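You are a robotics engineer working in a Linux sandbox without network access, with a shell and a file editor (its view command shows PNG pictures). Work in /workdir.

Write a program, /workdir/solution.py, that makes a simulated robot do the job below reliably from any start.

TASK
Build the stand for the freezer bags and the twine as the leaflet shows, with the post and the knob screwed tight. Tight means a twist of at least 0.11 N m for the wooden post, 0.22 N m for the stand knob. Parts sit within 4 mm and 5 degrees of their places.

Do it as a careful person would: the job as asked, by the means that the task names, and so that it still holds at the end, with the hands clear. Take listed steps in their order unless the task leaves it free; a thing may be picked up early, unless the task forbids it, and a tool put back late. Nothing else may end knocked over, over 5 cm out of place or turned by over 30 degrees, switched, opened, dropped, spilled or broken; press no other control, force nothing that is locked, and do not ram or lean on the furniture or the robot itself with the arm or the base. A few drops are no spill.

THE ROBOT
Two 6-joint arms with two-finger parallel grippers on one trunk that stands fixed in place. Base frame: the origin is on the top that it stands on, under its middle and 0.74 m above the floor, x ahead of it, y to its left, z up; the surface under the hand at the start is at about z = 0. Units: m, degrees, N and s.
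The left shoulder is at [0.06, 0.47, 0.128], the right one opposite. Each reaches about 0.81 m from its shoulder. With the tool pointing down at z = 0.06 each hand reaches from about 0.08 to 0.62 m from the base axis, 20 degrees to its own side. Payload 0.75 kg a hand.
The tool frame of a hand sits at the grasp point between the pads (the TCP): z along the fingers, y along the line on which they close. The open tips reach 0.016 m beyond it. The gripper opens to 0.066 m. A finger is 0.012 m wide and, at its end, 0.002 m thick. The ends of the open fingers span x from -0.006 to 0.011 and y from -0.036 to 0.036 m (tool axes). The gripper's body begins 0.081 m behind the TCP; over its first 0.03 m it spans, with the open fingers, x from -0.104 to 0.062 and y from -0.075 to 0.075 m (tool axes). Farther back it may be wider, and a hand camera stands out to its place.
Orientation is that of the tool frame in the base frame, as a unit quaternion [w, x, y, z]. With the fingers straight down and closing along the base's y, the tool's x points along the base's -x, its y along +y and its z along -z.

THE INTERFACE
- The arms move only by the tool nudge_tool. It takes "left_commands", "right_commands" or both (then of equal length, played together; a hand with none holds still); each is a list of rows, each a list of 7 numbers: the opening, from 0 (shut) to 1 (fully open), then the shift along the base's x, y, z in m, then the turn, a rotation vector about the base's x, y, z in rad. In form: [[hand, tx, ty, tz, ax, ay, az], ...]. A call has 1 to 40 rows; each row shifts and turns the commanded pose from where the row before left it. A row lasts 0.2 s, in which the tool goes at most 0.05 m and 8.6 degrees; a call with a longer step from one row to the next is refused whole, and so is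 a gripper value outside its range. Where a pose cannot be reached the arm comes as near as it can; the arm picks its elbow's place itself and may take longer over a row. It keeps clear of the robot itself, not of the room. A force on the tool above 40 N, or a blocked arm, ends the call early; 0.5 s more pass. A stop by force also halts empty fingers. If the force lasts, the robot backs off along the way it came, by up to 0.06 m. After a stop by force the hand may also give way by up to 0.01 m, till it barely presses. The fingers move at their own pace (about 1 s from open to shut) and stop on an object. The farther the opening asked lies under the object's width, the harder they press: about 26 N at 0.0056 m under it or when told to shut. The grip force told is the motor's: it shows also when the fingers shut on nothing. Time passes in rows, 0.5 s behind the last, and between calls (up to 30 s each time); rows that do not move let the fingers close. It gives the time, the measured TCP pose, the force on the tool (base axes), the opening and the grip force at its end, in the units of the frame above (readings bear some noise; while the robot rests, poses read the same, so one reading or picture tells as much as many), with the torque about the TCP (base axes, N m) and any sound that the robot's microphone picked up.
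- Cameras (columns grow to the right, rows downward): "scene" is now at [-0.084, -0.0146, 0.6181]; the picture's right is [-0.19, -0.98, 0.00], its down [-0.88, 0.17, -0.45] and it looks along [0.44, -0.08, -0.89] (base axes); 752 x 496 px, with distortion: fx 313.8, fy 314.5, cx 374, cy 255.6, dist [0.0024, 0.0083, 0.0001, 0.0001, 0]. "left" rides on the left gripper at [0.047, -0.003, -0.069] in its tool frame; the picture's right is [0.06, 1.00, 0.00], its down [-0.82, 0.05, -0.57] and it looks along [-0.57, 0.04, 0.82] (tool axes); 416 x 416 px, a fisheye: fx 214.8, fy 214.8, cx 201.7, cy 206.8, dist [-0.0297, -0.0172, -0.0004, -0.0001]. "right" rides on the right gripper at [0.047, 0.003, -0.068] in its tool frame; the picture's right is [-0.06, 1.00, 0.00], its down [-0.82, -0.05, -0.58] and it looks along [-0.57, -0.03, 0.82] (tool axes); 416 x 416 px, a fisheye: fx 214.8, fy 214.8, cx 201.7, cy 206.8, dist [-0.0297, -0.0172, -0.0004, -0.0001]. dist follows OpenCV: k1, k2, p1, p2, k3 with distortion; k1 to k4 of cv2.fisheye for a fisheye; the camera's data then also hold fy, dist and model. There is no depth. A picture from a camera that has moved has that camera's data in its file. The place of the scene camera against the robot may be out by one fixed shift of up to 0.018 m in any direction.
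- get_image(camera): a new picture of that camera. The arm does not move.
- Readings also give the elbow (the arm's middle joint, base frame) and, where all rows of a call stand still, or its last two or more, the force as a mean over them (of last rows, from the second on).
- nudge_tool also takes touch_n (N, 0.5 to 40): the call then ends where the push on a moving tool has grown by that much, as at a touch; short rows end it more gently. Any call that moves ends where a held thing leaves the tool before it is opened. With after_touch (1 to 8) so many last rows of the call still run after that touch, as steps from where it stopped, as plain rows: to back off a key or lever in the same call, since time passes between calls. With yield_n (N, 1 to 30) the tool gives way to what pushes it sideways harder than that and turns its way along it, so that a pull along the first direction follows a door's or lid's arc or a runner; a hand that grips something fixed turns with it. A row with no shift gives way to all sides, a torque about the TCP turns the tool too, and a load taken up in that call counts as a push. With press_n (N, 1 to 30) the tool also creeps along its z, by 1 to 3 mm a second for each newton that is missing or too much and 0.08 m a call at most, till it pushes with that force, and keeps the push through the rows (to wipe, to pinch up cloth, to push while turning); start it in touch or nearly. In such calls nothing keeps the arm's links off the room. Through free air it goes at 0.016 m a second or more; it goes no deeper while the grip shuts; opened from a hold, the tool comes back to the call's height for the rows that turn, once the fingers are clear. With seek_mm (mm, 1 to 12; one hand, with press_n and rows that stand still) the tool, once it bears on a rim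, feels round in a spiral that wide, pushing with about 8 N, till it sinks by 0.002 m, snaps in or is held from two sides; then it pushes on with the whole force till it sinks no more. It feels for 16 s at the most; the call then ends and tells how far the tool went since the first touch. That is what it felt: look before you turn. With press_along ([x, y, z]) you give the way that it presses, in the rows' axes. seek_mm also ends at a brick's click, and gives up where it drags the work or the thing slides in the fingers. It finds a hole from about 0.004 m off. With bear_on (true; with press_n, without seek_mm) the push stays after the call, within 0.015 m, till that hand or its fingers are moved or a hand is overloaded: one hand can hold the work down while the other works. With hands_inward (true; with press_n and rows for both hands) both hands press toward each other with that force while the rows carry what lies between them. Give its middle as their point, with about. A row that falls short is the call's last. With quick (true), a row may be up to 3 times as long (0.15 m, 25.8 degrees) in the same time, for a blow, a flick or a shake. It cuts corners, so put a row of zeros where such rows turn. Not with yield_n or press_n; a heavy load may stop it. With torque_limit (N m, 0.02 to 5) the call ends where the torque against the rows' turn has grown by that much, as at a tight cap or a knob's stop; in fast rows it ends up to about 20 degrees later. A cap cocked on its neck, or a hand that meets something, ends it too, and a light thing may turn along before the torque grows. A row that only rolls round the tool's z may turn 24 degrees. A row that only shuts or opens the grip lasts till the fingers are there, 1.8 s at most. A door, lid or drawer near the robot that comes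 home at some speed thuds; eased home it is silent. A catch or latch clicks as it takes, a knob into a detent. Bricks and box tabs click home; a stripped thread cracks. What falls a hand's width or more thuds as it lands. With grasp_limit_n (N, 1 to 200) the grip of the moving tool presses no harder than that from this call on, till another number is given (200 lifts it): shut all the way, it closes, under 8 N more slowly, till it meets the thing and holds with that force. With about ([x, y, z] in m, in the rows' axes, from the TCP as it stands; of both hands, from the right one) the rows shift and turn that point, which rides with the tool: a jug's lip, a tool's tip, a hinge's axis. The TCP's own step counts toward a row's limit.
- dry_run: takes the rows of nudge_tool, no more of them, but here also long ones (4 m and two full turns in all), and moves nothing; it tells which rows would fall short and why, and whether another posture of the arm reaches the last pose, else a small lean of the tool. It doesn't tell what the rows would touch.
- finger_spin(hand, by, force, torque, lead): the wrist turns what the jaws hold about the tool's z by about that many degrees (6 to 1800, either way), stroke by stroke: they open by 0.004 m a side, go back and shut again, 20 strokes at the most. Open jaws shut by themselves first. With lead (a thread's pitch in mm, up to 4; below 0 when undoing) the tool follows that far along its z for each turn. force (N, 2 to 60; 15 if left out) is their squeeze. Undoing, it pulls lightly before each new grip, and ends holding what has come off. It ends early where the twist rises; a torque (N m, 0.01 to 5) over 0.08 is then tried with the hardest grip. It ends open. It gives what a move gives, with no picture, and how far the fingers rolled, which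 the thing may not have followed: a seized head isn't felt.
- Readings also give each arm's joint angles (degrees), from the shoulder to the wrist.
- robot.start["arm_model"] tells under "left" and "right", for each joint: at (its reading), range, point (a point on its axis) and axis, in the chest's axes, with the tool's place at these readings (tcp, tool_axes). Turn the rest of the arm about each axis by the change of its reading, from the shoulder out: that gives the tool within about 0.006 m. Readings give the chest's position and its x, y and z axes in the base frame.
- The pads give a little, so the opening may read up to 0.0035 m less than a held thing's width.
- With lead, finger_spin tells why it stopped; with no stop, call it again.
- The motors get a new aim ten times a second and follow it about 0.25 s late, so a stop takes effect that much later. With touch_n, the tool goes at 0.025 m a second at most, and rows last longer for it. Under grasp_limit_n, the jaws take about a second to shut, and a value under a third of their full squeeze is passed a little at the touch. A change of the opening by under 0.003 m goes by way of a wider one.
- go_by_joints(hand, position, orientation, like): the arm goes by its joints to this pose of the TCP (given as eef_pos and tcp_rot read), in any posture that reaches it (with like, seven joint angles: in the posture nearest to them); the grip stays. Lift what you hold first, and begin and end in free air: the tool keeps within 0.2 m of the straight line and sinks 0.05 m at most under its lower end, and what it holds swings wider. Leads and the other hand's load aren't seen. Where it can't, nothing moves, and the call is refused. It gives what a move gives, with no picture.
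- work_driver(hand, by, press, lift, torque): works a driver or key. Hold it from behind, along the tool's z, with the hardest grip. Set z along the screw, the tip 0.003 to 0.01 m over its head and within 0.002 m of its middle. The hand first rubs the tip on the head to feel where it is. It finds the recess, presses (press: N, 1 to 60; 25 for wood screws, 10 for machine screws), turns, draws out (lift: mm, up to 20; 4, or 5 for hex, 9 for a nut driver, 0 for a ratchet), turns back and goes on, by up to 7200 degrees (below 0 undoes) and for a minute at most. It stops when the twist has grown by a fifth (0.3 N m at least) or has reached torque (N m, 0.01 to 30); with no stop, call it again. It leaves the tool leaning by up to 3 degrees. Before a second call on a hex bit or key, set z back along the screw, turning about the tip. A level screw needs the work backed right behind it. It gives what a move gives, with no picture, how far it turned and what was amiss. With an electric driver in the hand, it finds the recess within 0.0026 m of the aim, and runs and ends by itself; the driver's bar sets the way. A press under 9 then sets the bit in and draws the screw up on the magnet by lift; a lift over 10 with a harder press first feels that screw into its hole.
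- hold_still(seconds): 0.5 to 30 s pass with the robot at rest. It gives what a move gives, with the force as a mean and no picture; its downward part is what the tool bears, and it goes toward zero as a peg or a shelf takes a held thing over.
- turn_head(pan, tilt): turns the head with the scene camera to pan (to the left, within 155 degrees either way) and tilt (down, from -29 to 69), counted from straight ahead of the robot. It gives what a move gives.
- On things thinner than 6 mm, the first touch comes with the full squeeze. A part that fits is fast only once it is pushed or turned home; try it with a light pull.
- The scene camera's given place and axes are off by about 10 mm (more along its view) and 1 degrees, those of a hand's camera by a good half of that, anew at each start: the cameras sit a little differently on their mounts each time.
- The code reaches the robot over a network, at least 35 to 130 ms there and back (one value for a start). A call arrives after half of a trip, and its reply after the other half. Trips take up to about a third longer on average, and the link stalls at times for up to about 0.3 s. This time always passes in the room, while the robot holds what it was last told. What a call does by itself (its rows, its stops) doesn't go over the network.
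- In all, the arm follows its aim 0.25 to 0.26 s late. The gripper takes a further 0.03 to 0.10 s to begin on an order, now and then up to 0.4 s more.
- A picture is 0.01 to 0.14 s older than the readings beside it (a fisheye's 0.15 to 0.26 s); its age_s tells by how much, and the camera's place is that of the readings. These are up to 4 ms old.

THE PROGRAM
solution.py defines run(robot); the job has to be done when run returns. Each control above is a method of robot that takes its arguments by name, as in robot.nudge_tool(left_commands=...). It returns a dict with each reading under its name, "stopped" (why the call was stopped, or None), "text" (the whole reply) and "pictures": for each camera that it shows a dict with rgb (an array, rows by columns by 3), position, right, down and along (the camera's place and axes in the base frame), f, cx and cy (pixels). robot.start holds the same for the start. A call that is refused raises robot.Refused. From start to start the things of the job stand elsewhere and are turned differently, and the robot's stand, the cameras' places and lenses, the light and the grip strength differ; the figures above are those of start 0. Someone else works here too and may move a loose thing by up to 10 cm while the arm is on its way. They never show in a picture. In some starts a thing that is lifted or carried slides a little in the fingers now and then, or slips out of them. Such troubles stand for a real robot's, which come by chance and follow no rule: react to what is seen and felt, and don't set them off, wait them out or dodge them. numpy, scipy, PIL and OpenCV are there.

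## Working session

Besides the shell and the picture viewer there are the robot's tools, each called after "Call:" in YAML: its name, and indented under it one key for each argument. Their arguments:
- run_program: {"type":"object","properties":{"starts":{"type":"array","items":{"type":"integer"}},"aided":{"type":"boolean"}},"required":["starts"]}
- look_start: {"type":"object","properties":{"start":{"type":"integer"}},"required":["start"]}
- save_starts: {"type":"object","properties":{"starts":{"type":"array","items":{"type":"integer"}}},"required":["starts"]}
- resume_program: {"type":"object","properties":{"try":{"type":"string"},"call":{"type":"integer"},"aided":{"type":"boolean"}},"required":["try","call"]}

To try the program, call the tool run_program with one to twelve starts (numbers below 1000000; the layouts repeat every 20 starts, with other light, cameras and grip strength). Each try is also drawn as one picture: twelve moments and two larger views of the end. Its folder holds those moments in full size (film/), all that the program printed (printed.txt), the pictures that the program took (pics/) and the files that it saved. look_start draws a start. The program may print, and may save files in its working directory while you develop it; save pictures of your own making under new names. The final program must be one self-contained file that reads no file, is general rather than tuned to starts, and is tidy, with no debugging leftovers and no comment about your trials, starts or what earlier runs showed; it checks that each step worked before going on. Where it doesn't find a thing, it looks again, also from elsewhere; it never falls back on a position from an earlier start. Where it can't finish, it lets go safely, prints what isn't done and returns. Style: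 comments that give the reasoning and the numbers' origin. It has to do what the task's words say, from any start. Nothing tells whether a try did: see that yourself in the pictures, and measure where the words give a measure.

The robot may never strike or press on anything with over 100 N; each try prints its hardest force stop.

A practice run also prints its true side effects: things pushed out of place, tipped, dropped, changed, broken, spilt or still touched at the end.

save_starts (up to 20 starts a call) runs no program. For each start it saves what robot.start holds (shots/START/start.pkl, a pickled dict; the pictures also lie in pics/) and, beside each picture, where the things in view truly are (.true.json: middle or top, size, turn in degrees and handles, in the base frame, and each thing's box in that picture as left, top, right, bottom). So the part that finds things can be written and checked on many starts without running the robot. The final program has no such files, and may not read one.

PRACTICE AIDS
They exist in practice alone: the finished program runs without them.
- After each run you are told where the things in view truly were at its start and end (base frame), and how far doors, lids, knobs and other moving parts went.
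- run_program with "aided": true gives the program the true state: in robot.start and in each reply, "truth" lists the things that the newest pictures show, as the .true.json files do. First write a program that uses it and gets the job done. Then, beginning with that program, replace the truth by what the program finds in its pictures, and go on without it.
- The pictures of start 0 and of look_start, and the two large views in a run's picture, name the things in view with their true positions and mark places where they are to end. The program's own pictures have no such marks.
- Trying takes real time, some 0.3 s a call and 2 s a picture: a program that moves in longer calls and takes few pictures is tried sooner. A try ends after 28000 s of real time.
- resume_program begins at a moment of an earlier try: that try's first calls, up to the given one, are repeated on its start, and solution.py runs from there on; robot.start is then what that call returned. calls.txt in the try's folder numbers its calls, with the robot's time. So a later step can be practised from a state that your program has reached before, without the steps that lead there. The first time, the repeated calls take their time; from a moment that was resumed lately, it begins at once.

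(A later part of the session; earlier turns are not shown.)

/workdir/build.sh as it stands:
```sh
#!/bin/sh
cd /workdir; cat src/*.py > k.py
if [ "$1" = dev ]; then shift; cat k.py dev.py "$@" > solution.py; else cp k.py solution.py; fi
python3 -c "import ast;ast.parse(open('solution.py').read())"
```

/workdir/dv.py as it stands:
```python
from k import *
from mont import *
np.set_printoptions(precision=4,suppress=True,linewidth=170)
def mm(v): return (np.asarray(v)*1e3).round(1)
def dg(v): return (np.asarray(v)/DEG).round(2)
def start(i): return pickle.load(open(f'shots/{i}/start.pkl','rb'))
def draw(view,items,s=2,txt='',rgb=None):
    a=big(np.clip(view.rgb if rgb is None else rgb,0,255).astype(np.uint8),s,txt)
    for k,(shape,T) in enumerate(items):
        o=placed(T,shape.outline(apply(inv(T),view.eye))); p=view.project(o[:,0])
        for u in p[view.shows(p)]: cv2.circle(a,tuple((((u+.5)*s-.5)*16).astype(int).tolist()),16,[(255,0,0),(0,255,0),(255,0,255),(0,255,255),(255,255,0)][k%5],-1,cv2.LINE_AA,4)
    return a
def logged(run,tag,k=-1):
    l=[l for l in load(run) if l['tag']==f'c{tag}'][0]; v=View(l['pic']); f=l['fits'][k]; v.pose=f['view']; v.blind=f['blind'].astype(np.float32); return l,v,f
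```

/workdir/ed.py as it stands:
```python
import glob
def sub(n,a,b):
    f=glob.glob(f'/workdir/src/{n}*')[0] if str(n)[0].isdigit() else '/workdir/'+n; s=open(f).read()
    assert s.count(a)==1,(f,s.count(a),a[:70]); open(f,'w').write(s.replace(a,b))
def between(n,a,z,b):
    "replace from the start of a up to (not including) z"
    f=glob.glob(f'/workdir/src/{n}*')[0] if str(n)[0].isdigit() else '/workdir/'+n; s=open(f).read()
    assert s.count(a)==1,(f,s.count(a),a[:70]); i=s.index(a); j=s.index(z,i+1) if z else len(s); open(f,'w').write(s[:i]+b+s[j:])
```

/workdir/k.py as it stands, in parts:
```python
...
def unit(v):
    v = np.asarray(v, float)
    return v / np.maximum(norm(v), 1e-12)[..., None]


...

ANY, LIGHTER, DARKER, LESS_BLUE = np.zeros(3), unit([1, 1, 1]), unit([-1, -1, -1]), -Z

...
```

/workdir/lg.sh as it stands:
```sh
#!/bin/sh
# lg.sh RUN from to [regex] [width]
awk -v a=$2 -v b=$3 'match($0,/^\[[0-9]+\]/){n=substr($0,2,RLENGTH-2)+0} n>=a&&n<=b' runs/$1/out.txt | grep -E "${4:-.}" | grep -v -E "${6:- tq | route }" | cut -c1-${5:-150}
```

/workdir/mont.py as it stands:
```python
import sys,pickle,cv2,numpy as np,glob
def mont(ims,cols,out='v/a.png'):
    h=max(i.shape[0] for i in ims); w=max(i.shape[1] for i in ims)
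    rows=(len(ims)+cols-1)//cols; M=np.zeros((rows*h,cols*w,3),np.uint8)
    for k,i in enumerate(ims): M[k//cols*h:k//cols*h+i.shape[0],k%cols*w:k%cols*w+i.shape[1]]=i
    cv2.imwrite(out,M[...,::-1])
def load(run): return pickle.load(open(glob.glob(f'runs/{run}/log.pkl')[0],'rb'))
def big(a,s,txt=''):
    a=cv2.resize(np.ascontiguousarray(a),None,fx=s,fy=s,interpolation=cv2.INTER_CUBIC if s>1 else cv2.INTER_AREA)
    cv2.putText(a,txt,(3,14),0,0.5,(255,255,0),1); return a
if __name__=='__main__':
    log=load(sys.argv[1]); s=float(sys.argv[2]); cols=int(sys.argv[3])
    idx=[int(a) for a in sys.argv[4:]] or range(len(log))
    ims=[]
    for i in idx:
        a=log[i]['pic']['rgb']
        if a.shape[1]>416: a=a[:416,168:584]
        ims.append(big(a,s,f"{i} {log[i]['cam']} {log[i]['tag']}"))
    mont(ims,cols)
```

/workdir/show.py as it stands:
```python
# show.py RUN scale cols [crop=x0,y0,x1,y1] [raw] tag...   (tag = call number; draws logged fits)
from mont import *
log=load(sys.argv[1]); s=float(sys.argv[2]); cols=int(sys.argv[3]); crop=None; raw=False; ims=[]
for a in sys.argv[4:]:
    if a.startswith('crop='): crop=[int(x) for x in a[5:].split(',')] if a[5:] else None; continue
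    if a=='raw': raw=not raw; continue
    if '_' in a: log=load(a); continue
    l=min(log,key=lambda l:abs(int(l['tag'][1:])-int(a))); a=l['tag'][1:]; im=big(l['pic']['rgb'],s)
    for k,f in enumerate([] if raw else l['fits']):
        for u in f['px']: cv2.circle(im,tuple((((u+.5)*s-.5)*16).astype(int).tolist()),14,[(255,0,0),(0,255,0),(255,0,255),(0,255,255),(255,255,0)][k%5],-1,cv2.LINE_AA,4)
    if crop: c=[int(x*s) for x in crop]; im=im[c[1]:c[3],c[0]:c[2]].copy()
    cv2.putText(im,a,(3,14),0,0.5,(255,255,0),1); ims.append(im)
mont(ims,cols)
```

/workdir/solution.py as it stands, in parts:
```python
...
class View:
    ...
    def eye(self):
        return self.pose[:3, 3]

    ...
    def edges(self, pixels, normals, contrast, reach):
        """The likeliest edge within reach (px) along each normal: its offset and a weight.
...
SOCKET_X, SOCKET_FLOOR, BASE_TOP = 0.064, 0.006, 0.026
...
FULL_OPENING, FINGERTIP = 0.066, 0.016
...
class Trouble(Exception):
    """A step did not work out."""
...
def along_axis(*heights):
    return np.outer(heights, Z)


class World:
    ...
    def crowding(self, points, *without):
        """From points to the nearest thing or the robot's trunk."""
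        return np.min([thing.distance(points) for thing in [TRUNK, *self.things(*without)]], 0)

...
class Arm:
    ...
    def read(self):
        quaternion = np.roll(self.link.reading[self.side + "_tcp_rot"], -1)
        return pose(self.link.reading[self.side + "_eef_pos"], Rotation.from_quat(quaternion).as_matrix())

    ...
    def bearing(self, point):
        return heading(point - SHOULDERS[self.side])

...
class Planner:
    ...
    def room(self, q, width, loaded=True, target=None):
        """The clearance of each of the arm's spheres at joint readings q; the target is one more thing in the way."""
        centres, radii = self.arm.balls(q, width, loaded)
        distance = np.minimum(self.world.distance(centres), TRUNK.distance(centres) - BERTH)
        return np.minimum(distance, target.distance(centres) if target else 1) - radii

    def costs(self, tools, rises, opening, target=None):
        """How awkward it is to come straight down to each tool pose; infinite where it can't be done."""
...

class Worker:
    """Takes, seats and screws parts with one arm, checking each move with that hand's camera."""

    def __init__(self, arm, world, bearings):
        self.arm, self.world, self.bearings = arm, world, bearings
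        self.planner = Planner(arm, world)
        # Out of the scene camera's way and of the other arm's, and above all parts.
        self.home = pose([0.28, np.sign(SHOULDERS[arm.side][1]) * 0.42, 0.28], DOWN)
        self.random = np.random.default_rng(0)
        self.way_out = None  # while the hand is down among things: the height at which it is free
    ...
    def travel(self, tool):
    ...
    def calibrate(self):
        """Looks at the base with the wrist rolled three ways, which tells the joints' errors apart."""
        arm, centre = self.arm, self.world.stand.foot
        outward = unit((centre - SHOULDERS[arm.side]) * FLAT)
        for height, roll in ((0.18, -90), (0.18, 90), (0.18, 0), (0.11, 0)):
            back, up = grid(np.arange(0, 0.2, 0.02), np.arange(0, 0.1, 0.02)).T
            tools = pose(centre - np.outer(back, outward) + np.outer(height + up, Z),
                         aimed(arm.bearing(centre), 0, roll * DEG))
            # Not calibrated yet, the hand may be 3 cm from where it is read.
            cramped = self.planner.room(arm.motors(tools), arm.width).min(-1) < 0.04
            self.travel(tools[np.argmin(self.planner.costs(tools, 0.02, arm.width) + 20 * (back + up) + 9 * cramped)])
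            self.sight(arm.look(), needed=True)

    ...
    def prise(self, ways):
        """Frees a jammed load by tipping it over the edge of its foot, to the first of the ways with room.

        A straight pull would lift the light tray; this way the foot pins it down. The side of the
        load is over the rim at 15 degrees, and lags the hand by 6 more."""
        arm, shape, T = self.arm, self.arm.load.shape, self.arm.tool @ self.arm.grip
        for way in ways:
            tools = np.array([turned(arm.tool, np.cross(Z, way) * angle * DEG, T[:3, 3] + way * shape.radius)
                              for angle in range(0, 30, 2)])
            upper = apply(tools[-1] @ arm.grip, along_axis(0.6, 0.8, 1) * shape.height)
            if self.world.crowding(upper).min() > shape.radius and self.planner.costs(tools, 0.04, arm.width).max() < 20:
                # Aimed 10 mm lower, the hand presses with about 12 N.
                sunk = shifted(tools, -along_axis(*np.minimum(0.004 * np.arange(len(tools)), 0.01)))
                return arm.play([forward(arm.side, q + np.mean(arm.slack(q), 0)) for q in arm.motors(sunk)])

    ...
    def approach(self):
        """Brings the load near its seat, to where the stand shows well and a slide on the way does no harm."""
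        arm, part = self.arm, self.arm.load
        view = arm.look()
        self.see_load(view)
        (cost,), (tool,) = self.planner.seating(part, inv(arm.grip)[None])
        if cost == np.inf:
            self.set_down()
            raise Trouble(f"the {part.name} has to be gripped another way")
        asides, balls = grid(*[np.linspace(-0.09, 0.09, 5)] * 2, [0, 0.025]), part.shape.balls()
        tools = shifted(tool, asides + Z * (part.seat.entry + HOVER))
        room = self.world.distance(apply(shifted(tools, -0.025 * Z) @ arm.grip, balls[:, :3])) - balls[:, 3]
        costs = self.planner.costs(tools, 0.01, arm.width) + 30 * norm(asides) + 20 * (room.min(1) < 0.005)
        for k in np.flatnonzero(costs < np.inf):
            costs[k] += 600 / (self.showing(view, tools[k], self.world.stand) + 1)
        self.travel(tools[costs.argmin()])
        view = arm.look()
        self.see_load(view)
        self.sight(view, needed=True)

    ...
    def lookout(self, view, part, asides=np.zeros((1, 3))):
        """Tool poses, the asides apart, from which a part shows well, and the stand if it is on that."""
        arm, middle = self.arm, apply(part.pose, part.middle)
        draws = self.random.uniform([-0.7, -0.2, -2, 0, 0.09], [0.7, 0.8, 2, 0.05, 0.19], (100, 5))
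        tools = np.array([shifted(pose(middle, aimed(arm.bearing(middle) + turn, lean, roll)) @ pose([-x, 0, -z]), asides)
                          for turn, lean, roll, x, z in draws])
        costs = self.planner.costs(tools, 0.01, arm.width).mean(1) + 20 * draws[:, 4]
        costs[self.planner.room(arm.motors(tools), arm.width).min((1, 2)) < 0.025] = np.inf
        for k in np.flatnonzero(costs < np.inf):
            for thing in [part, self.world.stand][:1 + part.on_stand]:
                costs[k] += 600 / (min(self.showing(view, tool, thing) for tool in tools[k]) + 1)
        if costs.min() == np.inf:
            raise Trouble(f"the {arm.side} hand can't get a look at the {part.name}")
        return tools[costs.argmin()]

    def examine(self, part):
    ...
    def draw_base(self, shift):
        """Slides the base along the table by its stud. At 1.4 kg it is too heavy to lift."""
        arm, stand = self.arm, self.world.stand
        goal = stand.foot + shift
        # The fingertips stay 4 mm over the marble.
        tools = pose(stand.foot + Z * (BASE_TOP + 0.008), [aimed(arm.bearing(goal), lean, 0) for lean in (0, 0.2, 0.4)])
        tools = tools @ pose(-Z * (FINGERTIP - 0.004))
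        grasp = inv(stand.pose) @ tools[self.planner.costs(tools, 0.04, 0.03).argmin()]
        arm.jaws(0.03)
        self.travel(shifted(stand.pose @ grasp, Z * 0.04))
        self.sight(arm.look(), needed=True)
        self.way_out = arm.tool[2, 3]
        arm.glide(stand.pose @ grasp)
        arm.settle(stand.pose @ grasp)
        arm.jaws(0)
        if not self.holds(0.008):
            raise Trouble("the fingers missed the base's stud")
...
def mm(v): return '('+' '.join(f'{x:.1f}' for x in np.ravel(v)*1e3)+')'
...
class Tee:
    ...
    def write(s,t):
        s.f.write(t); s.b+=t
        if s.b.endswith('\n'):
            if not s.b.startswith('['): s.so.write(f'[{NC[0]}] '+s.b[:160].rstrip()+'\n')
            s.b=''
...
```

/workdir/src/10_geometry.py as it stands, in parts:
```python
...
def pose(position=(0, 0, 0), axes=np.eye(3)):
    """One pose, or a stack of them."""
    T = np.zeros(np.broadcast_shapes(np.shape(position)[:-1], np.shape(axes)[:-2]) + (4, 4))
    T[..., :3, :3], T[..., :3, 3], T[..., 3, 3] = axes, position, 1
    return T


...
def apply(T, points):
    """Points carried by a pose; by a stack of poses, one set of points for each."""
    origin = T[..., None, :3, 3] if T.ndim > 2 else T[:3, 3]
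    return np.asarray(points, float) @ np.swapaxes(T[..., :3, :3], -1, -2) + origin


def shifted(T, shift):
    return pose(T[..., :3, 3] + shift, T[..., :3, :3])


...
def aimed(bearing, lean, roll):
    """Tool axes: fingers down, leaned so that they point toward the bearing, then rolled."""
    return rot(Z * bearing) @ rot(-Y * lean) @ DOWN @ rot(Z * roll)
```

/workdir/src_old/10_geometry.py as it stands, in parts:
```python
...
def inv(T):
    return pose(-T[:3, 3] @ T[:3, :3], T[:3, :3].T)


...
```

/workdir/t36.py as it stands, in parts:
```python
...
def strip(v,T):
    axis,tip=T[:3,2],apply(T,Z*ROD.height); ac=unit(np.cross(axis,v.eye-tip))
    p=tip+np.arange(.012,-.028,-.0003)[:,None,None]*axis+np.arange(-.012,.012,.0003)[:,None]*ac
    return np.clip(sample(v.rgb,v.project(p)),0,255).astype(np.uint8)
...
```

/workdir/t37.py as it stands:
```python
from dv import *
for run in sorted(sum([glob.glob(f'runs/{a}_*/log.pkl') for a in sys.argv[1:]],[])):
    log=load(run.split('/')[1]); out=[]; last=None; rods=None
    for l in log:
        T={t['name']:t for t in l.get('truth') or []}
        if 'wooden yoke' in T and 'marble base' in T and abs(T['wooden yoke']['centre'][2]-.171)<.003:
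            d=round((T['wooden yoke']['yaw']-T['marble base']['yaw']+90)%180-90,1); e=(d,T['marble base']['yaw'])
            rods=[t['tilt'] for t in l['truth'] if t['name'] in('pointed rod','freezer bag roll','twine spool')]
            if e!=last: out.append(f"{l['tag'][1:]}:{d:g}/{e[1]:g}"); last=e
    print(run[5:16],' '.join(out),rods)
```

```bash
cd /workdir && python3 - <<'E'
from ed import *
sub(70,'''class Worker:
''','''def handiest(tools, costs):
    if costs.min() == np.inf:
        raise Trouble("the hand can't get to where it has to be")
    return tools[costs.argmin()]


class Worker:
''')
sub(70,'''            self.travel(tools[np.argmin(self.planner.costs(tools, 0.02, arm.width) + 20 * (back + up) + 9 * cramped)])
''','''            self.travel(handiest(tools, self.planner.costs(tools, 0.02, arm.width) + 20 * (back + up) + 9 * cramped))
''')
sub(70,'        self.travel(tools[costs.argmin()])\n','        self.travel(handiest(tools, costs))\n')
sub(70,'''        if costs.min() == np.inf:
            raise Trouble(f"the {arm.side} hand can't get a look at the {part.name}")
        return tools[costs.argmin()]
''','''        return handiest(tools, costs)
''')
sub(70,'''        tools = np.array([shifted(pose(middle, aimed(arm.bearing(middle) + turn, lean, roll)) @ pose([-x, 0, -z]), asides)
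                          for turn, lean, roll, x, z in draws])
''','''        tools = np.array([pose(middle + asides, aimed(arm.bearing(middle) + turn, lean, roll)) @ pose([-x, 0, -z])
                          for turn, lean, roll, x, z in draws])
''')
sub(70,'''        tools = pose(stand.foot + Z * (BASE_TOP + 0.008), [aimed(arm.bearing(goal), lean, 0) for lean in (0, 0.2, 0.4)])
        tools = tools @ pose(-Z * (FINGERTIP - 0.004))
        grasp = inv(stand.pose) @ tools[self.planner.costs(tools, 0.04, 0.03).argmin()]
''','''        axes = [aimed(arm.bearing(goal), lean, 0) for lean in (0, 0.2, 0.4)]
        tools = pose(stand.foot + Z * (BASE_TOP + 0.008), axes) @ pose(-Z * (FINGERTIP - 0.004))
        grasp = inv(stand.pose) @ handiest(tools, self.planner.costs(tools, 0.04, 0.03))
''')
sub(70,'''            upper = apply(tools[-1] @ arm.grip, along_axis(0.6, 0.8, 1) * shape.height)
            if self.world.crowding(upper).min() > shape.radius and self.planner.costs(tools, 0.04, arm.width).max() < 20:
''','''            room = self.world.crowding(apply(tools[-1] @ arm.grip, along_axis(0.6, 0.8, 1) * shape.height))
            if room.min() > shape.radius and self.planner.costs(tools, 0.04, arm.width).max() < 20:
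''')
s=open('src/10_geometry.py').read()
open('src/10_geometry.py','w').write('''"""Builds the stand for the freezer bags and the twine.

In the leaflet's order: the post is screwed onto the base's stud, the two rods go into the sockets
with their points up, the roll and the spool go over the rods, the yoke goes on top, and the knob
is screwed down on it.

The holes leave about 1 mm of play, while the arms' readings are off by up to 30 mm. So all work
is done by eye. Things are found by their colours and placed by fitting their outlines to the
picture's edges. Each camera is set right against the marble base, and anew whenever it sees it.
A part is measured in the fingers before it is seated, and on the stand afterwards. A step that
fails a check is begun again, with a new look over the table.
"""

'''+s)
E
./build.sh; awk 'length>120{print FILENAME": "FNR": "length}' solution.py; python3 -m pyflakes solution.py 2>&1 | head; python3 -m pycodestyle --max-line-length=120 solution.py 2>&1 | head -20
python3 - <<'E'
import ast,re,collections
s=open('/workdir/solution.py').read(); t=ast.parse(s)
names=collections.Counter()
for n in ast.walk(t):
    if isinstance(n,ast.Name) and isinstance(n.ctx,ast.Load): names[n.id]+=1
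    if isinstance(n,ast.Attribute) and isinstance(n.ctx,ast.Load): names[n.attr]+=1
for n in ast.walk(t):
    if isinstance(n,(ast.FunctionDef,ast.ClassDef)) and not names[n.name] and not n.name.startswith('__'): print('unused def',n.name)
    if isinstance(n,ast.Name) and isinstance(n.ctx,ast.Store) and not names[n.id] and n.id!='_': print('unused',n.id,n.lineno)
    if isinstance(n,ast.Attribute) and isinstance(n.ctx,ast.Store) and not names[n.attr]: print('unused attr',n.attr,n.lineno)
    if isinstance(n,ast.FunctionDef):
        used={m.id for m in ast.walk(n) if isinstance(m,ast.Name) and isinstance(m.ctx,ast.Load)}
        for a in n.args.args:
            if a.arg not in used and a.arg!='self': print('unused arg',n.name,a.arg)
        for m in ast.walk(n):
            if isinstance(m,ast.Name) and isinstance(m.ctx,ast.Store) and m.id not in used and m.id!='_': print('unused local',n.name,m.id)
L=s.split('\n')
for i,l in enumerate(L):
    if l.startswith('# ----'):
        k=0
        while not L[i-1-k].strip(): k+=1
        print(i+1,k,l[60:])
E
```

```text
python3.13: No module named pyflakes
python3.13: No module named pycodestyle
unused def run
unused arg outline eye
unused arg outline eye
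unused LIGHTER 284
20 1 ------ geometry
102 2 ------ kinematics
147 2 ------ pictures
411 2 ------ shapes
576 2 ------ the kit
617 2 ------ the hand
683 2 ------ what is on the table
967 1 ------ the robot
1239 2 ------ keeping clear
1397 2 ------ one hand's work
1885 2 ------ the job
```

```bash
cd /workdir && python3 - <<'E'
from ed import *
sub(20,'ANY, LIGHTER, DARKER, LESS_BLUE = np.zeros(3), unit([1, 1, 1]), unit([-1, -1, -1]), -Z','ANY, DARKER, LESS_BLUE = np.zeros(3), unit([-1, -1, -1]), -Z')
import glob
for f in sorted(glob.glob('src/*.py')):
    s=open(f).read().rstrip('\n'); open(f,'w').write(s+('\n' if '80_' in f else '\n\n\n'))
E
./build.sh dev
```

```text
(no output)
```

Call:
run_program:
  starts: [200,201,202,203,204,205,206,207,208,209]
  aided: true

```text
start 200: the program ran to its end; ended at 1226 s after 1027 calls; force stops 0; side effects: none; picture: runs/045_start200/film.png
truly, at the start (base frame, m): marble base middle [0.208, -0.012, 0.02], turned -177.0 degrees; pointed rod middle [0.341, 0.272, 0.093], turned -80.0 degrees; pointed rod middle [0.351, 0.219, 0.093], turned -80.0 degrees; freezer bag roll middle [0.209, -0.163, 0.065], turned -21.0 degrees; twine spool middle [0.383, -0.13, 0.05], turned -17.0 degrees; wooden yoke middle [0.273, -0.363, 0.021], turned -96.0 degrees; wooden post middle [0.362, 0.16, 0.085], turned 100.0 degrees; stand knob middle [0.438, -0.03, 0.012], turned 102.0 degrees; post tray middle [0.312, 0.208, 0.017], turned -80.0 degrees; bag stand leaflet middle [0.591, -0.084, 0.133], turned -91.0 degrees; refill tray middle [0.322, -0.368, 0.01], turned -96.0 degrees
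truly, at the end (base frame, m): marble base middle [0.208, -0.012, 0.02], turned -177.0 degrees; pointed rod middle [0.272, -0.009, 0.095], turned -139.0 degrees; pointed rod middle [0.144, -0.015, 0.095], turned 4.0 degrees; freezer bag roll middle [0.144, -0.015, 0.091], turned -28.0 degrees; twine spool middle [0.271, -0.008, 0.076], turned 16.0 degrees; wooden yoke middle [0.209, -0.012, 0.171], turned -178.0 degrees; wooden post middle [0.208, -0.012, 0.107], turned 29.0 degrees; stand knob middle [0.208, -0.012, 0.188], turned 46.0 degrees; refill tray middle [0.322, -0.368, 0.01], turned -96.0 degrees; post tray middle [0.312, 0.208, 0.017], turned -80.0 degrees
[290] Trying again, since the rod is not where it was
[1027] The stand is built.

start 201: the program ran to its end; ended at 1146 s after 943 calls; force stops 0; side effects: none; picture: runs/045_start201/film.png
truly, at the start (base frame, m): marble base middle [0.386, -0.028, 0.02], turned -138.0 degrees; pointed rod middle [0.395, 0.341, 0.093], turned -78.0 degrees; pointed rod middle [0.406, 0.288, 0.093], turned -78.0 degrees; freezer bag roll middle [0.423, -0.258, 0.069], turned -129.0 degrees; twine spool middle [0.22, -0.242, 0.05], turned 8.0 degrees; wooden yoke middle [0.337, -0.272, 0.021], turned -89.0 degrees; wooden post middle [0.418, 0.229, 0.085], turned 102.0 degrees; stand knob middle [0.216, 0.055, 0.012], turned -177.0 degrees; post tray middle [0.367, 0.276, 0.017], turned -78.0 degrees; refill tray middle [0.387, -0.271, 0.01], turned -89.0 degrees; bag stand leaflet middle [0.628, 0.029, 0.133], turned -89.0 degrees
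truly, at the end (base frame, m): marble base middle [0.315, -0.039, 0.02], turned -145.0 degrees; pointed rod middle [0.367, -0.002, 0.095], turned -122.0 degrees; pointed rod middle [0.262, -0.076, 0.095], turned -161.0 degrees; freezer bag roll middle [0.262, -0.076, 0.091], turned -93.0 degrees; twine spool middle [0.368, -0.002, 0.076], turned -47.0 degrees; wooden yoke middle [0.316, -0.04, 0.171], turned -145.0 degrees; wooden post middle [0.315, -0.039, 0.107], turned 17.0 degrees; stand knob middle [0.315, -0.039, 0.188], turned 158.0 degrees; post tray middle [0.367, 0.276, 0.017], turned -78.0 degrees; refill tray middle [0.387, -0.271, 0.01], turned -89.0 degrees; blue dish cloth middle [0.29, -0.748, 0.019], its own corners [[0.385, -0.808, 0.004], [0.338, -0.716, 0.002], [0.253, -0.657, 0.001], [0.249, -0.858, 0.002]], 26% lying open
[943] The stand is built.

start 202: the program ran to its end; ended at 1101 s after 942 calls; force stops 0; side effects: none; picture: runs/045_start202/film.png
truly, at the start (base frame, m): marble base middle [0.189, -0.057, 0.02], turned 39.0 degrees; pointed rod middle [0.461, 0.344, 0.093], turned -99.0 degrees; pointed rod middle [0.453, 0.29, 0.093], turned -99.0 degrees; freezer bag roll middle [0.509, -0.337, 0.065], turned -100.0 degrees; twine spool middle [0.457, -0.165, 0.05], turned -24.0 degrees; wooden yoke middle [0.305, -0.295, 0.021], turned -90.0 degrees; wooden post middle [0.443, 0.231, 0.085], turned 81.0 degrees; stand knob middle [0.477, 0.087, 0.012], turned -170.0 degrees; post tray middle [0.413, 0.293, 0.017], turned -99.0 degrees; refill tray middle [0.355, -0.295, 0.01], turned -90.0 degrees; bag stand leaflet middle [0.644, 0.006, 0.133], turned -88.0 degrees
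truly, at the end (base frame, m): marble base middle [0.187, -0.056, 0.02], turned 38.0 degrees; pointed rod middle [0.238, -0.017, 0.095], turned -151.0 degrees; pointed rod middle [0.136, -0.095, 0.095], turned -151.0 degrees; freezer bag roll middle [0.238, -0.017, 0.091], turned -47.0 degrees; twine spool middle [0.137, -0.094, 0.076], turned 13.0 degrees; wooden yoke middle [0.188, -0.057, 0.171], turned -143.0 degrees; wooden post middle [0.187, -0.056, 0.107], turned -35.0 degrees; stand knob middle [0.187, -0.056, 0.188], turned -179.0 degrees; refill tray middle [0.355, -0.296, 0.01], turned -90.0 degrees; post tray middle [0.413, 0.293, 0.017], turned -99.0 degrees; blue dish cloth middle [0.29, -0.748, 0.019], its own corners [[0.385, -0.808, 0.004], [0.338, -0.716, 0.002], [0.253, -0.657, 0.001], [0.249, -0.858, 0.002]], 26% lying open
[696] Trying again, since the knob is not where it was
[942] The stand is built.

start 203: the program ran to its end; ended at 1016 s after 864 calls; force stops 0; side effects: none; picture: runs/045_start203/film.png
truly, at the start (base frame, m): marble base middle [0.267, 0.013, 0.02], turned -67.0 degrees; pointed rod middle [0.338, 0.4, 0.093], turned -76.0 degrees; pointed rod middle [0.352, 0.347, 0.093], turned -76.0 degrees; freezer bag roll middle [0.418, -0.075, 0.065], turned -156.0 degrees; twine spool middle [0.109, -0.29, 0.05], turned -11.0 degrees; wooden yoke middle [0.284, -0.284, 0.021], turned -93.0 degrees; wooden post middle [0.366, 0.289, 0.085], turned 104.0 degrees; stand knob middle [0.425, 0.104, 0.012], turned 61.0 degrees; post tray middle [0.314, 0.334, 0.017], turned -76.0 degrees; bag stand leaflet middle [0.575, 0.018, 0.133], turned -89.0 degrees; refill tray middle [0.334, -0.286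, 0.01], turned -93.0 degrees
truly, at the end (base frame, m): marble base middle [0.267, 0.013, 0.02], turned -68.0 degrees; pointed rod middle [0.243, 0.073, 0.095], turned -125.0 degrees; pointed rod middle [0.29, -0.046, 0.095], turned -144.0 degrees; freezer bag roll middle [0.242, 0.073, 0.091], turned -163.0 degrees; twine spool middle [0.29, -0.047, 0.076], turned -139.0 degrees; wooden yoke middle [0.266, 0.013, 0.171], turned 111.0 degrees; wooden post middle [0.267, 0.013, 0.107], turned -24.0 degrees; stand knob middle [0.267, 0.013, 0.188], turned 36.0 degrees; post tray middle [0.314, 0.334, 0.017], turned -76.0 degrees; refill tray middle [0.334, -0.286, 0.01], turned -93.0 degrees; blue dish cloth middle [0.24, -0.698, 0.019], its own corners [[0.335, -0.759, 0.004], [0.288, -0.667, 0.002], [0.203, -0.607, 0.001], [0.198, -0.808, 0.002]], 26% lying open
[864] The stand is built.

start 204: the program ran to its end; ended at 1175 s after 969 calls; force stops 0; side effects: none; picture: runs/045_start204/film.png
truly, at the start (base frame, m): marble base middle [0.297, -0.087, 0.02], turned -92.0 degrees; pointed rod middle [0.335, 0.308, 0.093], turned -80.0 degrees; pointed rod middle [0.345, 0.255, 0.093], turned -80.0 degrees; freezer bag roll middle [0.178, 0.046, 0.065], turned -14.0 degrees; twine spool middle [0.404, -0.219, 0.05], turned -145.0 degrees; wooden yoke middle [0.256, -0.387, 0.021], turned -95.0 degrees; wooden post middle [0.355, 0.196, 0.085], turned 100.0 degrees; stand knob middle [0.44, -0.097, 0.012], turned -145.0 degrees; post tray middle [0.306, 0.244, 0.017], turned -80.0 degrees; bag stand leaflet middle [0.591, -0.034, 0.133], turned -92.0 degrees; refill tray middle [0.306, -0.391, 0.01], turned -95.0 degrees
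truly, at the end (base frame, m): marble base middle [0.287, -0.041, 0.02], turned -91.0 degrees; pointed rod middle [0.289, 0.022, 0.095], turned -127.0 degrees; pointed rod middle [0.286, -0.105, 0.095], turned -141.0 degrees; freezer bag roll middle [0.288, 0.022, 0.091], turned -1.0 degrees; twine spool middle [0.286, -0.105, 0.076], turned -131.0 degrees; wooden yoke middle [0.288, -0.041, 0.171], turned -92.0 degrees; wooden post middle [0.287, -0.041, 0.107], turned 84.0 degrees; stand knob middle [0.287, -0.041, 0.188], turned -148.0 degrees; refill tray middle [0.306, -0.391, 0.01], turned -95.0 degrees; post tray middle [0.306, 0.244, 0.017], turned -80.0 degrees
[969] The stand is built.

start 205: the program ran to its end; ended at 1087 s after 899 calls; force stops 0; side effects: none; picture: runs/045_start205/film.png
truly, at the start (base frame, m): marble base middle [0.341, -0.045, 0.02], turned -143.0 degrees; pointed rod middle [0.376, 0.25, 0.093], turned -98.0 degrees; pointed rod middle [0.369, 0.197, 0.093], turned -98.0 degrees; freezer bag roll middle [0.184, -0.376, 0.065], turned 141.0 degrees; twine spool middle [0.379, -0.205, 0.05], turned 31.0 degrees; wooden yoke middle [0.285, -0.398, 0.021], turned -81.0 degrees; wooden post middle [0.361, 0.137, 0.085], turned 82.0 degrees; stand knob middle [0.294, 0.136, 0.016], turned 127.0 degrees; post tray middle [0.329, 0.198, 0.017], turned -98.0 degrees; bag stand leaflet middle [0.585, -0.095, 0.133], turned -87.0 degrees; refill tray middle [0.334, -0.39, 0.01], turned -81.0 degrees
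truly, at the end (base frame, m): marble base middle [0.341, -0.044, 0.02], turned -143.0 degrees; pointed rod middle [0.392, -0.006, 0.095], turned -108.0 degrees; pointed rod middle [0.29, -0.083, 0.095], turned -154.0 degrees; freezer bag roll middle [0.289, -0.082, 0.091], turned 42.0 degrees; twine spool middle [0.391, -0.005, 0.076], turned 22.0 degrees; wooden yoke middle [0.341, -0.044, 0.171], turned 36.0 degrees; wooden post middle [0.341, -0.044, 0.107], turned 0.0 degrees; stand knob middle [0.341, -0.044, 0.188], turned 110.0 degrees; refill tray middle [0.334, -0.39, 0.01], turned -81.0 degrees; post tray middle [0.329, 0.198, 0.017], turned -97.0 degrees
[899] The stand is built.

start 206: the program ran to its end; ended at 1094 s after 900 calls; force stops 0; side effects: none; picture: runs/045_start206/film.png
truly, at the start (base frame, m): marble base middle [0.169, 0.029, 0.02], turned 75.0 degrees; pointed rod middle [0.236, 0.328, 0.093], turned -95.0 degrees; pointed rod middle [0.231, 0.274, 0.093], turned -95.0 degrees; freezer bag roll middle [-0.073, -0.171, 0.065], turned -53.0 degrees; twine spool middle [0.237, -0.259, 0.054], turned -8.0 degrees; wooden yoke middle [0.138, -0.236, 0.021], turned -93.0 degrees; wooden post middle [0.225, 0.215, 0.085], turned 85.0 degrees; stand knob middle [0.369, 0.447, 0.012], turned 179.0 degrees; bag stand leaflet middle [0.422, -0.019, 0.133], turned -86.0 degrees; post tray middle [0.19, 0.274, 0.017], turned -95.0 degrees; refill tray middle [0.188, -0.239, 0.01], turned -93.0 degrees
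truly, at the end (base frame, m): marble base middle [0.169, 0.03, 0.02], turned 75.0 degrees; pointed rod middle [0.186, 0.091, 0.095], turned -129.0 degrees; pointed rod middle [0.152, -0.032, 0.095], turned -140.0 degrees; freezer bag roll middle [0.187, 0.092, 0.091], turned -51.0 degrees; twine spool middle [0.152, -0.033, 0.076], turned 21.0 degrees; wooden yoke middle [0.169, 0.029, 0.171], turned -106.0 degrees; wooden post middle [0.169, 0.03, 0.107], turned 84.0 degrees; stand knob middle [0.169, 0.03, 0.188], turned 101.0 degrees; post tray middle [0.19, 0.274, 0.017], turned -95.0 degrees; refill tray middle [0.188, -0.239, 0.01], turned -93.0 degrees; blue dish cloth middle [0.09, -0.698, 0.019], its own corners [[0.185, -0.759, 0.004], [0.138, -0.667, 0.002], [0.053, -0.607, 0.001], [0.049, -0.808, 0.002]], 26% lying open
[507] Trying again, since the bag roll does not sit right
[900] The stand is built.

start 207: the program ran to its end; ended at 1119 s after 904 calls; force stops 0; side effects: none; picture: runs/045_start207/film.png
truly, at the start (base frame, m): marble base middle [0.277, 0.049, 0.02], turned -174.0 degrees; pointed rod middle [0.295, 0.313, 0.093], turned -90.0 degrees; pointed rod middle [0.295, 0.259, 0.093], turned -90.0 degrees; freezer bag roll middle [0.234, -0.075, 0.065], turned 22.0 degrees; twine spool middle [0.392, -0.376, 0.05], turned 43.0 degrees; wooden yoke middle [0.198, -0.273, 0.021], turned -91.0 degrees; wooden post middle [0.295, 0.199, 0.085], turned 90.0 degrees; stand knob middle [0.389, 0.364, 0.012], turned -20.0 degrees; bag stand leaflet middle [0.531, -0.101, 0.133], turned -89.0 degrees; refill tray middle [0.248, -0.273, 0.01], turned -91.0 degrees; post tray middle [0.255, 0.255, 0.017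], turned -90.0 degrees
truly, at the end (base frame, m): marble base middle [0.277, 0.049, 0.02], turned -174.0 degrees; pointed rod middle [0.34, 0.056, 0.095], turned -99.0 degrees; pointed rod middle [0.213, 0.042, 0.095], turned -70.0 degrees; freezer bag roll middle [0.342, 0.057, 0.091], turned -16.0 degrees; twine spool middle [0.212, 0.044, 0.076], turned -11.0 degrees; wooden yoke middle [0.276, 0.048, 0.171], turned 6.0 degrees; wooden post middle [0.277, 0.049, 0.107], turned 110.0 degrees; stand knob middle [0.277, 0.049, 0.188], turned -74.0 degrees; refill tray middle [0.248, -0.273, 0.01], turned -91.0 degrees; post tray middle [0.255, 0.255, 0.017], turned -90.0 degrees; blue dish cloth middle [0.19, -0.748, 0.019], its own corners [[0.285, -0.809, 0.004], [0.238, -0.717, 0.002], [0.153, -0.657, 0.001], [0.148, -0.858, 0.002]], 26% lying open
[904] The stand is built.

start 208: the program ran to its end; ended at 1123 s after 953 calls; force stops 0; side effects: none; picture: runs/045_start208/film.png
truly, at the start (base frame, m): marble base middle [0.201, 0.042, 0.02], turned -60.0 degrees; pointed rod middle [0.345, 0.363, 0.093], turned -90.0 degrees; pointed rod middle [0.345, 0.309, 0.093], turned -90.0 degrees; freezer bag roll middle [0.355, -0.382, 0.065], turned -29.0 degrees; twine spool middle [0.419, -0.066, 0.05], turned -98.0 degrees; wooden yoke middle [0.273, -0.235, 0.021], turned -86.0 degrees; wooden post middle [0.345, 0.249, 0.085], turned 90.0 degrees; stand knob middle [0.442, 0.276, 0.012], turned -13.0 degrees; bag stand leaflet middle [0.594, -0.007, 0.133], turned -91.0 degrees; refill tray middle [0.323, -0.231, 0.01], turned -86.0 degrees; post tray middle [0.305, 0.305, 0.017], turned -90.0 degrees
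truly, at the end (base frame, m): marble base middle [0.201, 0.042, 0.02], turned -60.0 degrees; pointed rod middle [0.169, 0.098, 0.095], turned -149.0 degrees; pointed rod middle [0.234, -0.013, 0.095], turned -165.0 degrees; freezer bag roll middle [0.235, -0.014, 0.091], turned 32.0 degrees; twine spool middle [0.169, 0.097, 0.076], turned -98.0 degrees; wooden yoke middle [0.201, 0.043, 0.171], turned 119.0 degrees; wooden post middle [0.201, 0.042, 0.107], turned 89.0 degrees; stand knob middle [0.201, 0.042, 0.188], turned -134.0 degrees; post tray middle [0.305, 0.305, 0.017], turned -90.0 degrees; refill tray middle [0.323, -0.231, 0.01], turned -86.0 degrees; blue dish cloth middle [0.24, -0.698, 0.019], its own corners [[0.335, -0.759, 0.004], [0.288, -0.667, 0.002], [0.203, -0.607, 0.001], [0.198, -0.808, 0.002]], 26% lying open
[953] The stand is built.

start 209: the program ran to its end; ended at 1124 s after 963 calls; force stops 0; side effects: none; picture: runs/045_start209/film.png
truly, at the start (base frame, m): marble base middle [0.291, -0.061, 0.02], turned -93.0 degrees; pointed rod middle [0.398, 0.277, 0.093], turned -116.0 degrees; pointed rod middle [0.374, 0.229, 0.093], turned -116.0 degrees; freezer bag roll middle [0.437, -0.485, 0.065], turned 118.0 degrees; twine spool middle [0.392, -0.161, 0.05], turned 4.0 degrees; wooden yoke middle [0.271, -0.366, 0.021], turned -90.0 degrees; wooden post middle [0.348, 0.175, 0.085], turned 64.0 degrees; stand knob middle [0.196, -0.024, 0.012], turned -81.0 degrees; post tray middle [0.337, 0.243, 0.017], turned -116.0 degrees; bag stand leaflet middle [0.567, -0.132, 0.133], turned -94.0 degrees; refill tray middle [0.321, -0.366, 0.01], turned -90.0 degrees
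truly, at the end (base frame, m): marble base middle [0.277, -0.032, 0.02], turned -90.0 degrees; pointed rod middle [0.277, 0.032, 0.095], turned -144.0 degrees; pointed rod middle [0.278, -0.096, 0.095], turned -176.0 degrees; freezer bag roll middle [0.278, -0.096, 0.091], turned 179.0 degrees; twine spool middle [0.278, 0.032, 0.076], turned -42.0 degrees; wooden yoke middle [0.277, -0.032, 0.171], turned -90.0 degrees; wooden post middle [0.277, -0.032, 0.107], turned -66.0 degrees; stand knob middle [0.277, -0.032, 0.188], turned -124.0 degrees; refill tray middle [0.321, -0.366, 0.01], turned -90.0 degrees; post tray middle [0.337, 0.243, 0.017], turned -116.0 degrees; bag stand leaflet middle [0.567, -0.132, 0.133], turned -94.0 degrees
[963] The stand is built.
```

```bash
cd /workdir && ./lg.sh 045_start200 270 350 '.' 150; echo; ./lg.sh 045_start202 685 715 '.' 150; echo; ./lg.sh 045_start206 480 525 '.' 150; python3 t37.py 045
```

```text
[281]  sight right True 0.85:103 moved (-0.2 0.0) err(-2.0 5.5 0.0) tilt0 z0.0 trim (0.2 0.1 0.2) <-0.1 0.1 0.1>
[281]  spot post 0.87:76 moved (-0.3 -0.1 -1.2) <-0.0 -0.1> err(-2.3 5.5 -1.2) tilt0 z0.026
[281]  inspect post (-0.3 -0.1 -1.2) true(0.0 0.0)
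[281] == add rod t 354.0
[285]  sight head True 0.91:168 moved (0.0 -0.3) err(-2.0 5.3 0.0) tilt0 z0.0 trim (0.1 0.1 -0.1) <-0.0 0.0 -0.1>
[285] survey base:6 roll:8 tray:3 tray:9 rod:3 rod:3 spoo:6 yoke:10 knob:4
[285]  plan seating 10.5 left grasp (0.0 0.0 125.0) lean 0
[290]  spot rod 0.28:16 moved (0.0 0.0 0.0) <0.0 0.0> err(-3.8 4.7 -1.9) tilt0 z0.004
Trying again, since the rod is not where it was
[295]  sight head True 0.91:168 moved (0.0 -0.0) err(-1.9 5.2 0.0) tilt0 z0.0 trim (-0.0 0.0 -0.1) <-0.0 0.0 -0.1>
[295]   find rod 0.45 err(-0.4 3.5 -1.9) tilt0 z0.004 2.4s
[298]   find rod 0.45 err(-0.4 3.5 -1.9) tilt0 z0.004 2.9s
[301]   find rod 0.45 err(-0.4 3.5 -1.9) tilt0 z0.004 2.1s
[304]   find rod 0.45 err(-0.4 3.5 -1.9) tilt0 z0.004 1.4s
[307]   find rod 0.45 err(-0.4 3.5 -1.9) tilt0 z0.004 1.0s
[312]   find rod 0.45 err(-0.4 3.5 -1.9) tilt0 z0.004 3.4s
[318]   find rod 0.45 err(-0.4 3.5 -1.9) tilt0 z0.004 3.4s
[323]   find rod 0.45 err(-0.4 3.5 -1.9) tilt0 z0.004 1.5s
[328]   find rod 0.45 err(-0.4 3.5 -1.9) tilt0 z0.004 1.8s
[333]   find rod 0.45 err(-0.4 3.5 -1.9) tilt0 z0.004 3.6s
[338]   find rod 0.45 err(-0.4 3.5 -1.9) tilt0 z0.004 3.0s
[338] survey base:6 roll:8 tray:3 tray:9 rod:3 rod:4 spoo:6 yoke:9 knob:4
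[350]  examine rod axis [-0.11 -0.01  0.99] 6 err(11.9 8.2 -1.0) tilt0 z0.004 was err(-0.4 3.5 -1.9) tilt0 z0.004
[350]  plan seating 11.2 left grasp (0.0 -0.0 145.0) lean 0

[687]  sight right True 0.72:49 moved (-0.0 0.0) err(-4.1 -0.2 0.0) tilt0 z0.0 trim (-0.0 -0.1 0.1) <-0.0 0.0 -0.0>
[687]  spot yoke 0.96:80 moved (1.6 0.3 -0.4) <0.1 0.1> err(-3.6 1.2 -0.4) tilt0 z0.166
[687]  inspect yoke (1.4 -0.7 -0.4) true(0.1 -1.4)
[687] == add knob t 780.0
[692]  sight head True 0.97:64 moved (-0.0 0.1) err(-4.1 -0.1 0.0) tilt0 z0.0 trim (0.1 -0.0 -0.1) <0.0 -0.0 0.1>
[692]   find leaflet 0.59  2.5s
[692] survey base:4 tray:6 tray:7 knob:6
[692]  plan seating 8.6 left grasp (-1.9 1.9 20.6) lean 17
[696]  spot knob 0.18:8 moved (0.0 0.0 0.0) <0.0 0.0> err(-3.2 96.5 0.0) tilt0 z0.0
Trying again, since the knob is not where it was
[700]  sight head True 0.97:64 moved (-0.0 0.0) err(-4.2 -0.1 0.0) tilt0 z0.0 trim (0.1 -0.0 -0.1) <0.0 0.0 0.0>
[700]   find leaflet 0.59  2.7s
[700] survey base:4 tray:6 tray:7 knob:6
[712]  examine knob axis [-0.02 -0.08  1.  ] 4 err(-6.4 0.8 0.7) tilt0 z0.0 was err(-5.7 -1.0 0.0) tilt0 z0.0
[712]  plan seating 8.4 right grasp (-1.9 -1.9 20.6) lean 17
[715]  spot knob 0.98:43 moved (-0.3 -0.5 -1.9) <-1.5 -4.3> err(-6.7 0.3 -1.2) tilt0 z0.0

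[489]   glide True 12/12/0.6 12/14/1.2 12/14/0.3 12/12/1.4 12/13/0.4 12/11/0.3 12/12/0.4 10/11/0.3 5/5/0.5 3/4/0.7 F 1.7
[493]  load 0.79:59/0.78:58 w 0.0466 slid (0.3 0.0 1.3) <-0.1 0.1 0.1> err(-1.5 -2.3 -1.2) tilt2 z0.037
[493]  sight left True 0.92:74 moved (0.1 -0.0) err(-2.2 -1.9 0.0) tilt0 z0.0 trim (0.5 -0.0 0.4) <0.0 0.2 0.0>
[495]   glide True 3/2/0.6 2/2/0.2 F 1.4
[507]  sight left True 0.90:83 moved (-0.0 -0.0) err(-2.3 -2.0 0.0) tilt0 z0.0 trim (0.3 -0.0 0.2) <0.0 0.1 0.1>
[507]  spot bag roll 0.87:70 moved (2.4 2.5 1.1) <0.0 0.1> err(-0.8 0.3 1.1) tilt0 z0.026
[507]  inspect bag roll (3.1 -1.6 1.1) true(0.5 -1.3)
Trying again, since the bag roll does not sit right
[511]  sight head True 0.90:124 moved (0.0 0.1) err(-2.2 -1.9 0.0) tilt0 z0.0 trim (0.1 -0.1 -0.3) <-0.0 0.0 0.0>
[511]   find leaflet 0.5  2.1s
[511] survey base:3 roll:4 tray:4 tray:5 spoo:5 yoke:3 knob:8
[513]  inspect bag roll False true(0.5 -1.3)
[516]  sight left True 0.93:186 moved (0.4 0.0) err(-1.9 -1.8 0.0) tilt0 z0.0 trim (-0.1 -0.2 -0.0) <-0.1 0.2 0.1>
[516]  spot bag roll 0.81:84 moved (1.1 1.4 0.4) <-0.1 0.0> err(-1.6 -0.8 0.4) tilt0 z0.026
[516]  inspect bag roll (1.6 -0.7 0.4) true(0.5 -1.3)
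[516] == add twine spool t 632.3
[520]  sight head True 0.91:126 moved (0.0 0.0) err(-1.8 -1.8 0.0) tilt0 z0.0 trim (0.0 -0.1 -0.3) <0.0 -0.0 0.0>
[520]   find leaflet 0.51  2.5s
[520] survey base:3 tray:4 tray:5 spoo:5 yoke:3 knob:8
[520]  plan seating 10.9 right grasp (0.0 0.0 82.0) lean 17
[523]  spot twine spool 0.80:64 moved (0.3 -4.6 2.4) <-0.2 0.1> err(-4.4 -4.2 2.4) tilt0 z0.004
045_start20 755:0/-177 1025:-1/-177 [0, 0, 0, 0]
045_start20 694:0/-144 841:0/-145 [0, 0, 0, 0]
045_start20 678:0/39 825:0/38 883:-1/38 [0, 0, 0, 0]
045_start20 627:0/-68 862:-1/-68 [0, 0, 0, 0]
045_start20 686:0/-91 967:-1/-91 [0, 0, 0, 0]
045_start20 648:0/-143 897:-1/-143 [0, 0, 0, 0]
045_start20 651:0/75 898:-1/75 [0, 0, 0, 0]
045_start20 663:0/-174 [0, 0, 0, 0]
045_start20 662:0/-60 951:-1/-60 [0, 0, 0, 0]
045_start20 709:1/-90 865:0/-90 [0, 0, 0, 0]
```

```bash
cd /workdir && ./lg.sh 045_start200 350 440 'spot|load|plan|==|foot' 150; python3 show.py 045_start200 2 3 crop=100,40,316,260 290 raw 290 raw 353; grep -h ' spot rod' runs/04[035]_*/out.txt | grep 'z0.004' | sed -E 's/.*spot rod ([0-9.]+):.*/\1/' | sort | head -30 | tr '\n' ' '; grep -h ' spot rod' runs/04[035]_*/out.txt | grep -c 'z0.004'
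```

```text
[350]  plan seating 11.2 left grasp (0.0 -0.0 145.0) lean 0
[354]  spot rod 0.66:37 moved (-5.0 0.9 -0.5) <-5.6 -1.9> err(6.9 9.1 -1.5) tilt0 z0.004
[367]  spot rod 0.57:31 moved (-1.7 -1.2 0.3) <-5.7 -2.0> err(5.2 7.9 -1.2) tilt0 z0.004
[380]  load 1.00:9/1.00:9 w 0.0078 slid (0.0 0.0 0.1) <-0.0 0.0 0.0> err(6.4 7.6 -0.7) tilt0 z0.065
[384]  load 1.00:9/0.89:8 w 0.0078 slid (-0.4 -0.6 -1.0) <-0.0 0.0 0.0> err(-3.0 12.2 -2.8) tilt6 z0.071
[393]  load 0.89:8/0.89:8 w 0.0078 slid (-0.0 -0.0 -0.1) <0.0 -0.0 0.0> err(-4.3 12.9 -3.3) tilt6 z0.043
[393]  foot <-0.0 -3.6 -0.0> err(-4.5 9.0 -3.1) tilt6 z0.043
[397]  load 1.00:9/0.89:8 w 0.0078 slid (-0.0 0.1 -0.0) <-0.0 3.7 -0.0> err(-4.5 13.0 -2.4) tilt3 z0.043
[397]  foot <-0.0 -7.1 0.0> err(-3.7 5.9 -2.3) tilt3 z0.043
[401]  load 1.00:9/0.95:8 w 0.0078 slid (-0.0 -0.0 0.0) <-0.0 7.1 0.0> err(-3.6 12.5 -1.7) tilt2 z0.043
[401]  foot <-0.9 -6.9 0.0> err(-1.9 5.5 -2.3) tilt2 z0.043
[406]  load 1.00:9/1.00:8 w 0.0078 slid (0.0 0.1 0.0) <0.9 6.9 -0.0> err(-3.6 12.7 -1.6) tilt2 z0.047
[406]  foot <0.4 1.5 0.0> err(-3.8 14.1 -1.6) tilt2 z0.047
[411]  load 0.89:8/0.91:10 w 0.0078 slid (-0.0 -0.1 -0.1) <-0.4 -1.5 0.0> err(-3.3 12.6 -2.8) tilt7 z0.046
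[411]  foot <-0.0 -2.3 0.0> err(-3.7 10.7 -2.3) tilt7 z0.046
[421]  load 0.89:8/0.89:8 w 0.0078 slid (0.1 0.3 0.3) <0.0 2.3 -0.0> err(-2.4 11.8 -3.1) tilt2 z0.026
[429]  load 0.89:8/1.00:11 w 0.0078 slid (-0.1 -0.6 -0.2) <-0.0 0.0 0.0> err(-3.5 11.3 -2.7) tilt3 z0.044
[429]  foot <0.1 -4.1 0.0> err(-3.3 7.3 -3.0) tilt3 z0.044
[432]  load 0.99:8/0.99:8 w 0.0075 slid (0.0 -0.0 0.0) <-0.2 4.1 -0.0> err(-2.8 10.8 -3.0) tilt0 z0.044
[432]  foot <-0.3 -5.3 0.0> err(-1.9 5.4 -2.6) tilt0 z0.044
[435]  load 1.00:11/1.00:8 w 0.0075 slid (-0.3 0.5 -1.0) <0.3 5.3 0.0> err(-1.6 10.3 -1.4) tilt1 z0.044
[435]  foot <-0.3 -5.1 -0.0> err(-1.2 5.4 -1.7) tilt1 z0.044
0.28 0.57 0.64 0.66 0.70 0.72 0.73 0.73 0.74 0.74 0.74 0.75 0.75 0.76 0.77 0.78 0.78 0.79 0.79 0.79 0.79 0.79 0.80 0.80 0.80 0.80 0.80 0.81 0.81 0.81 113
```

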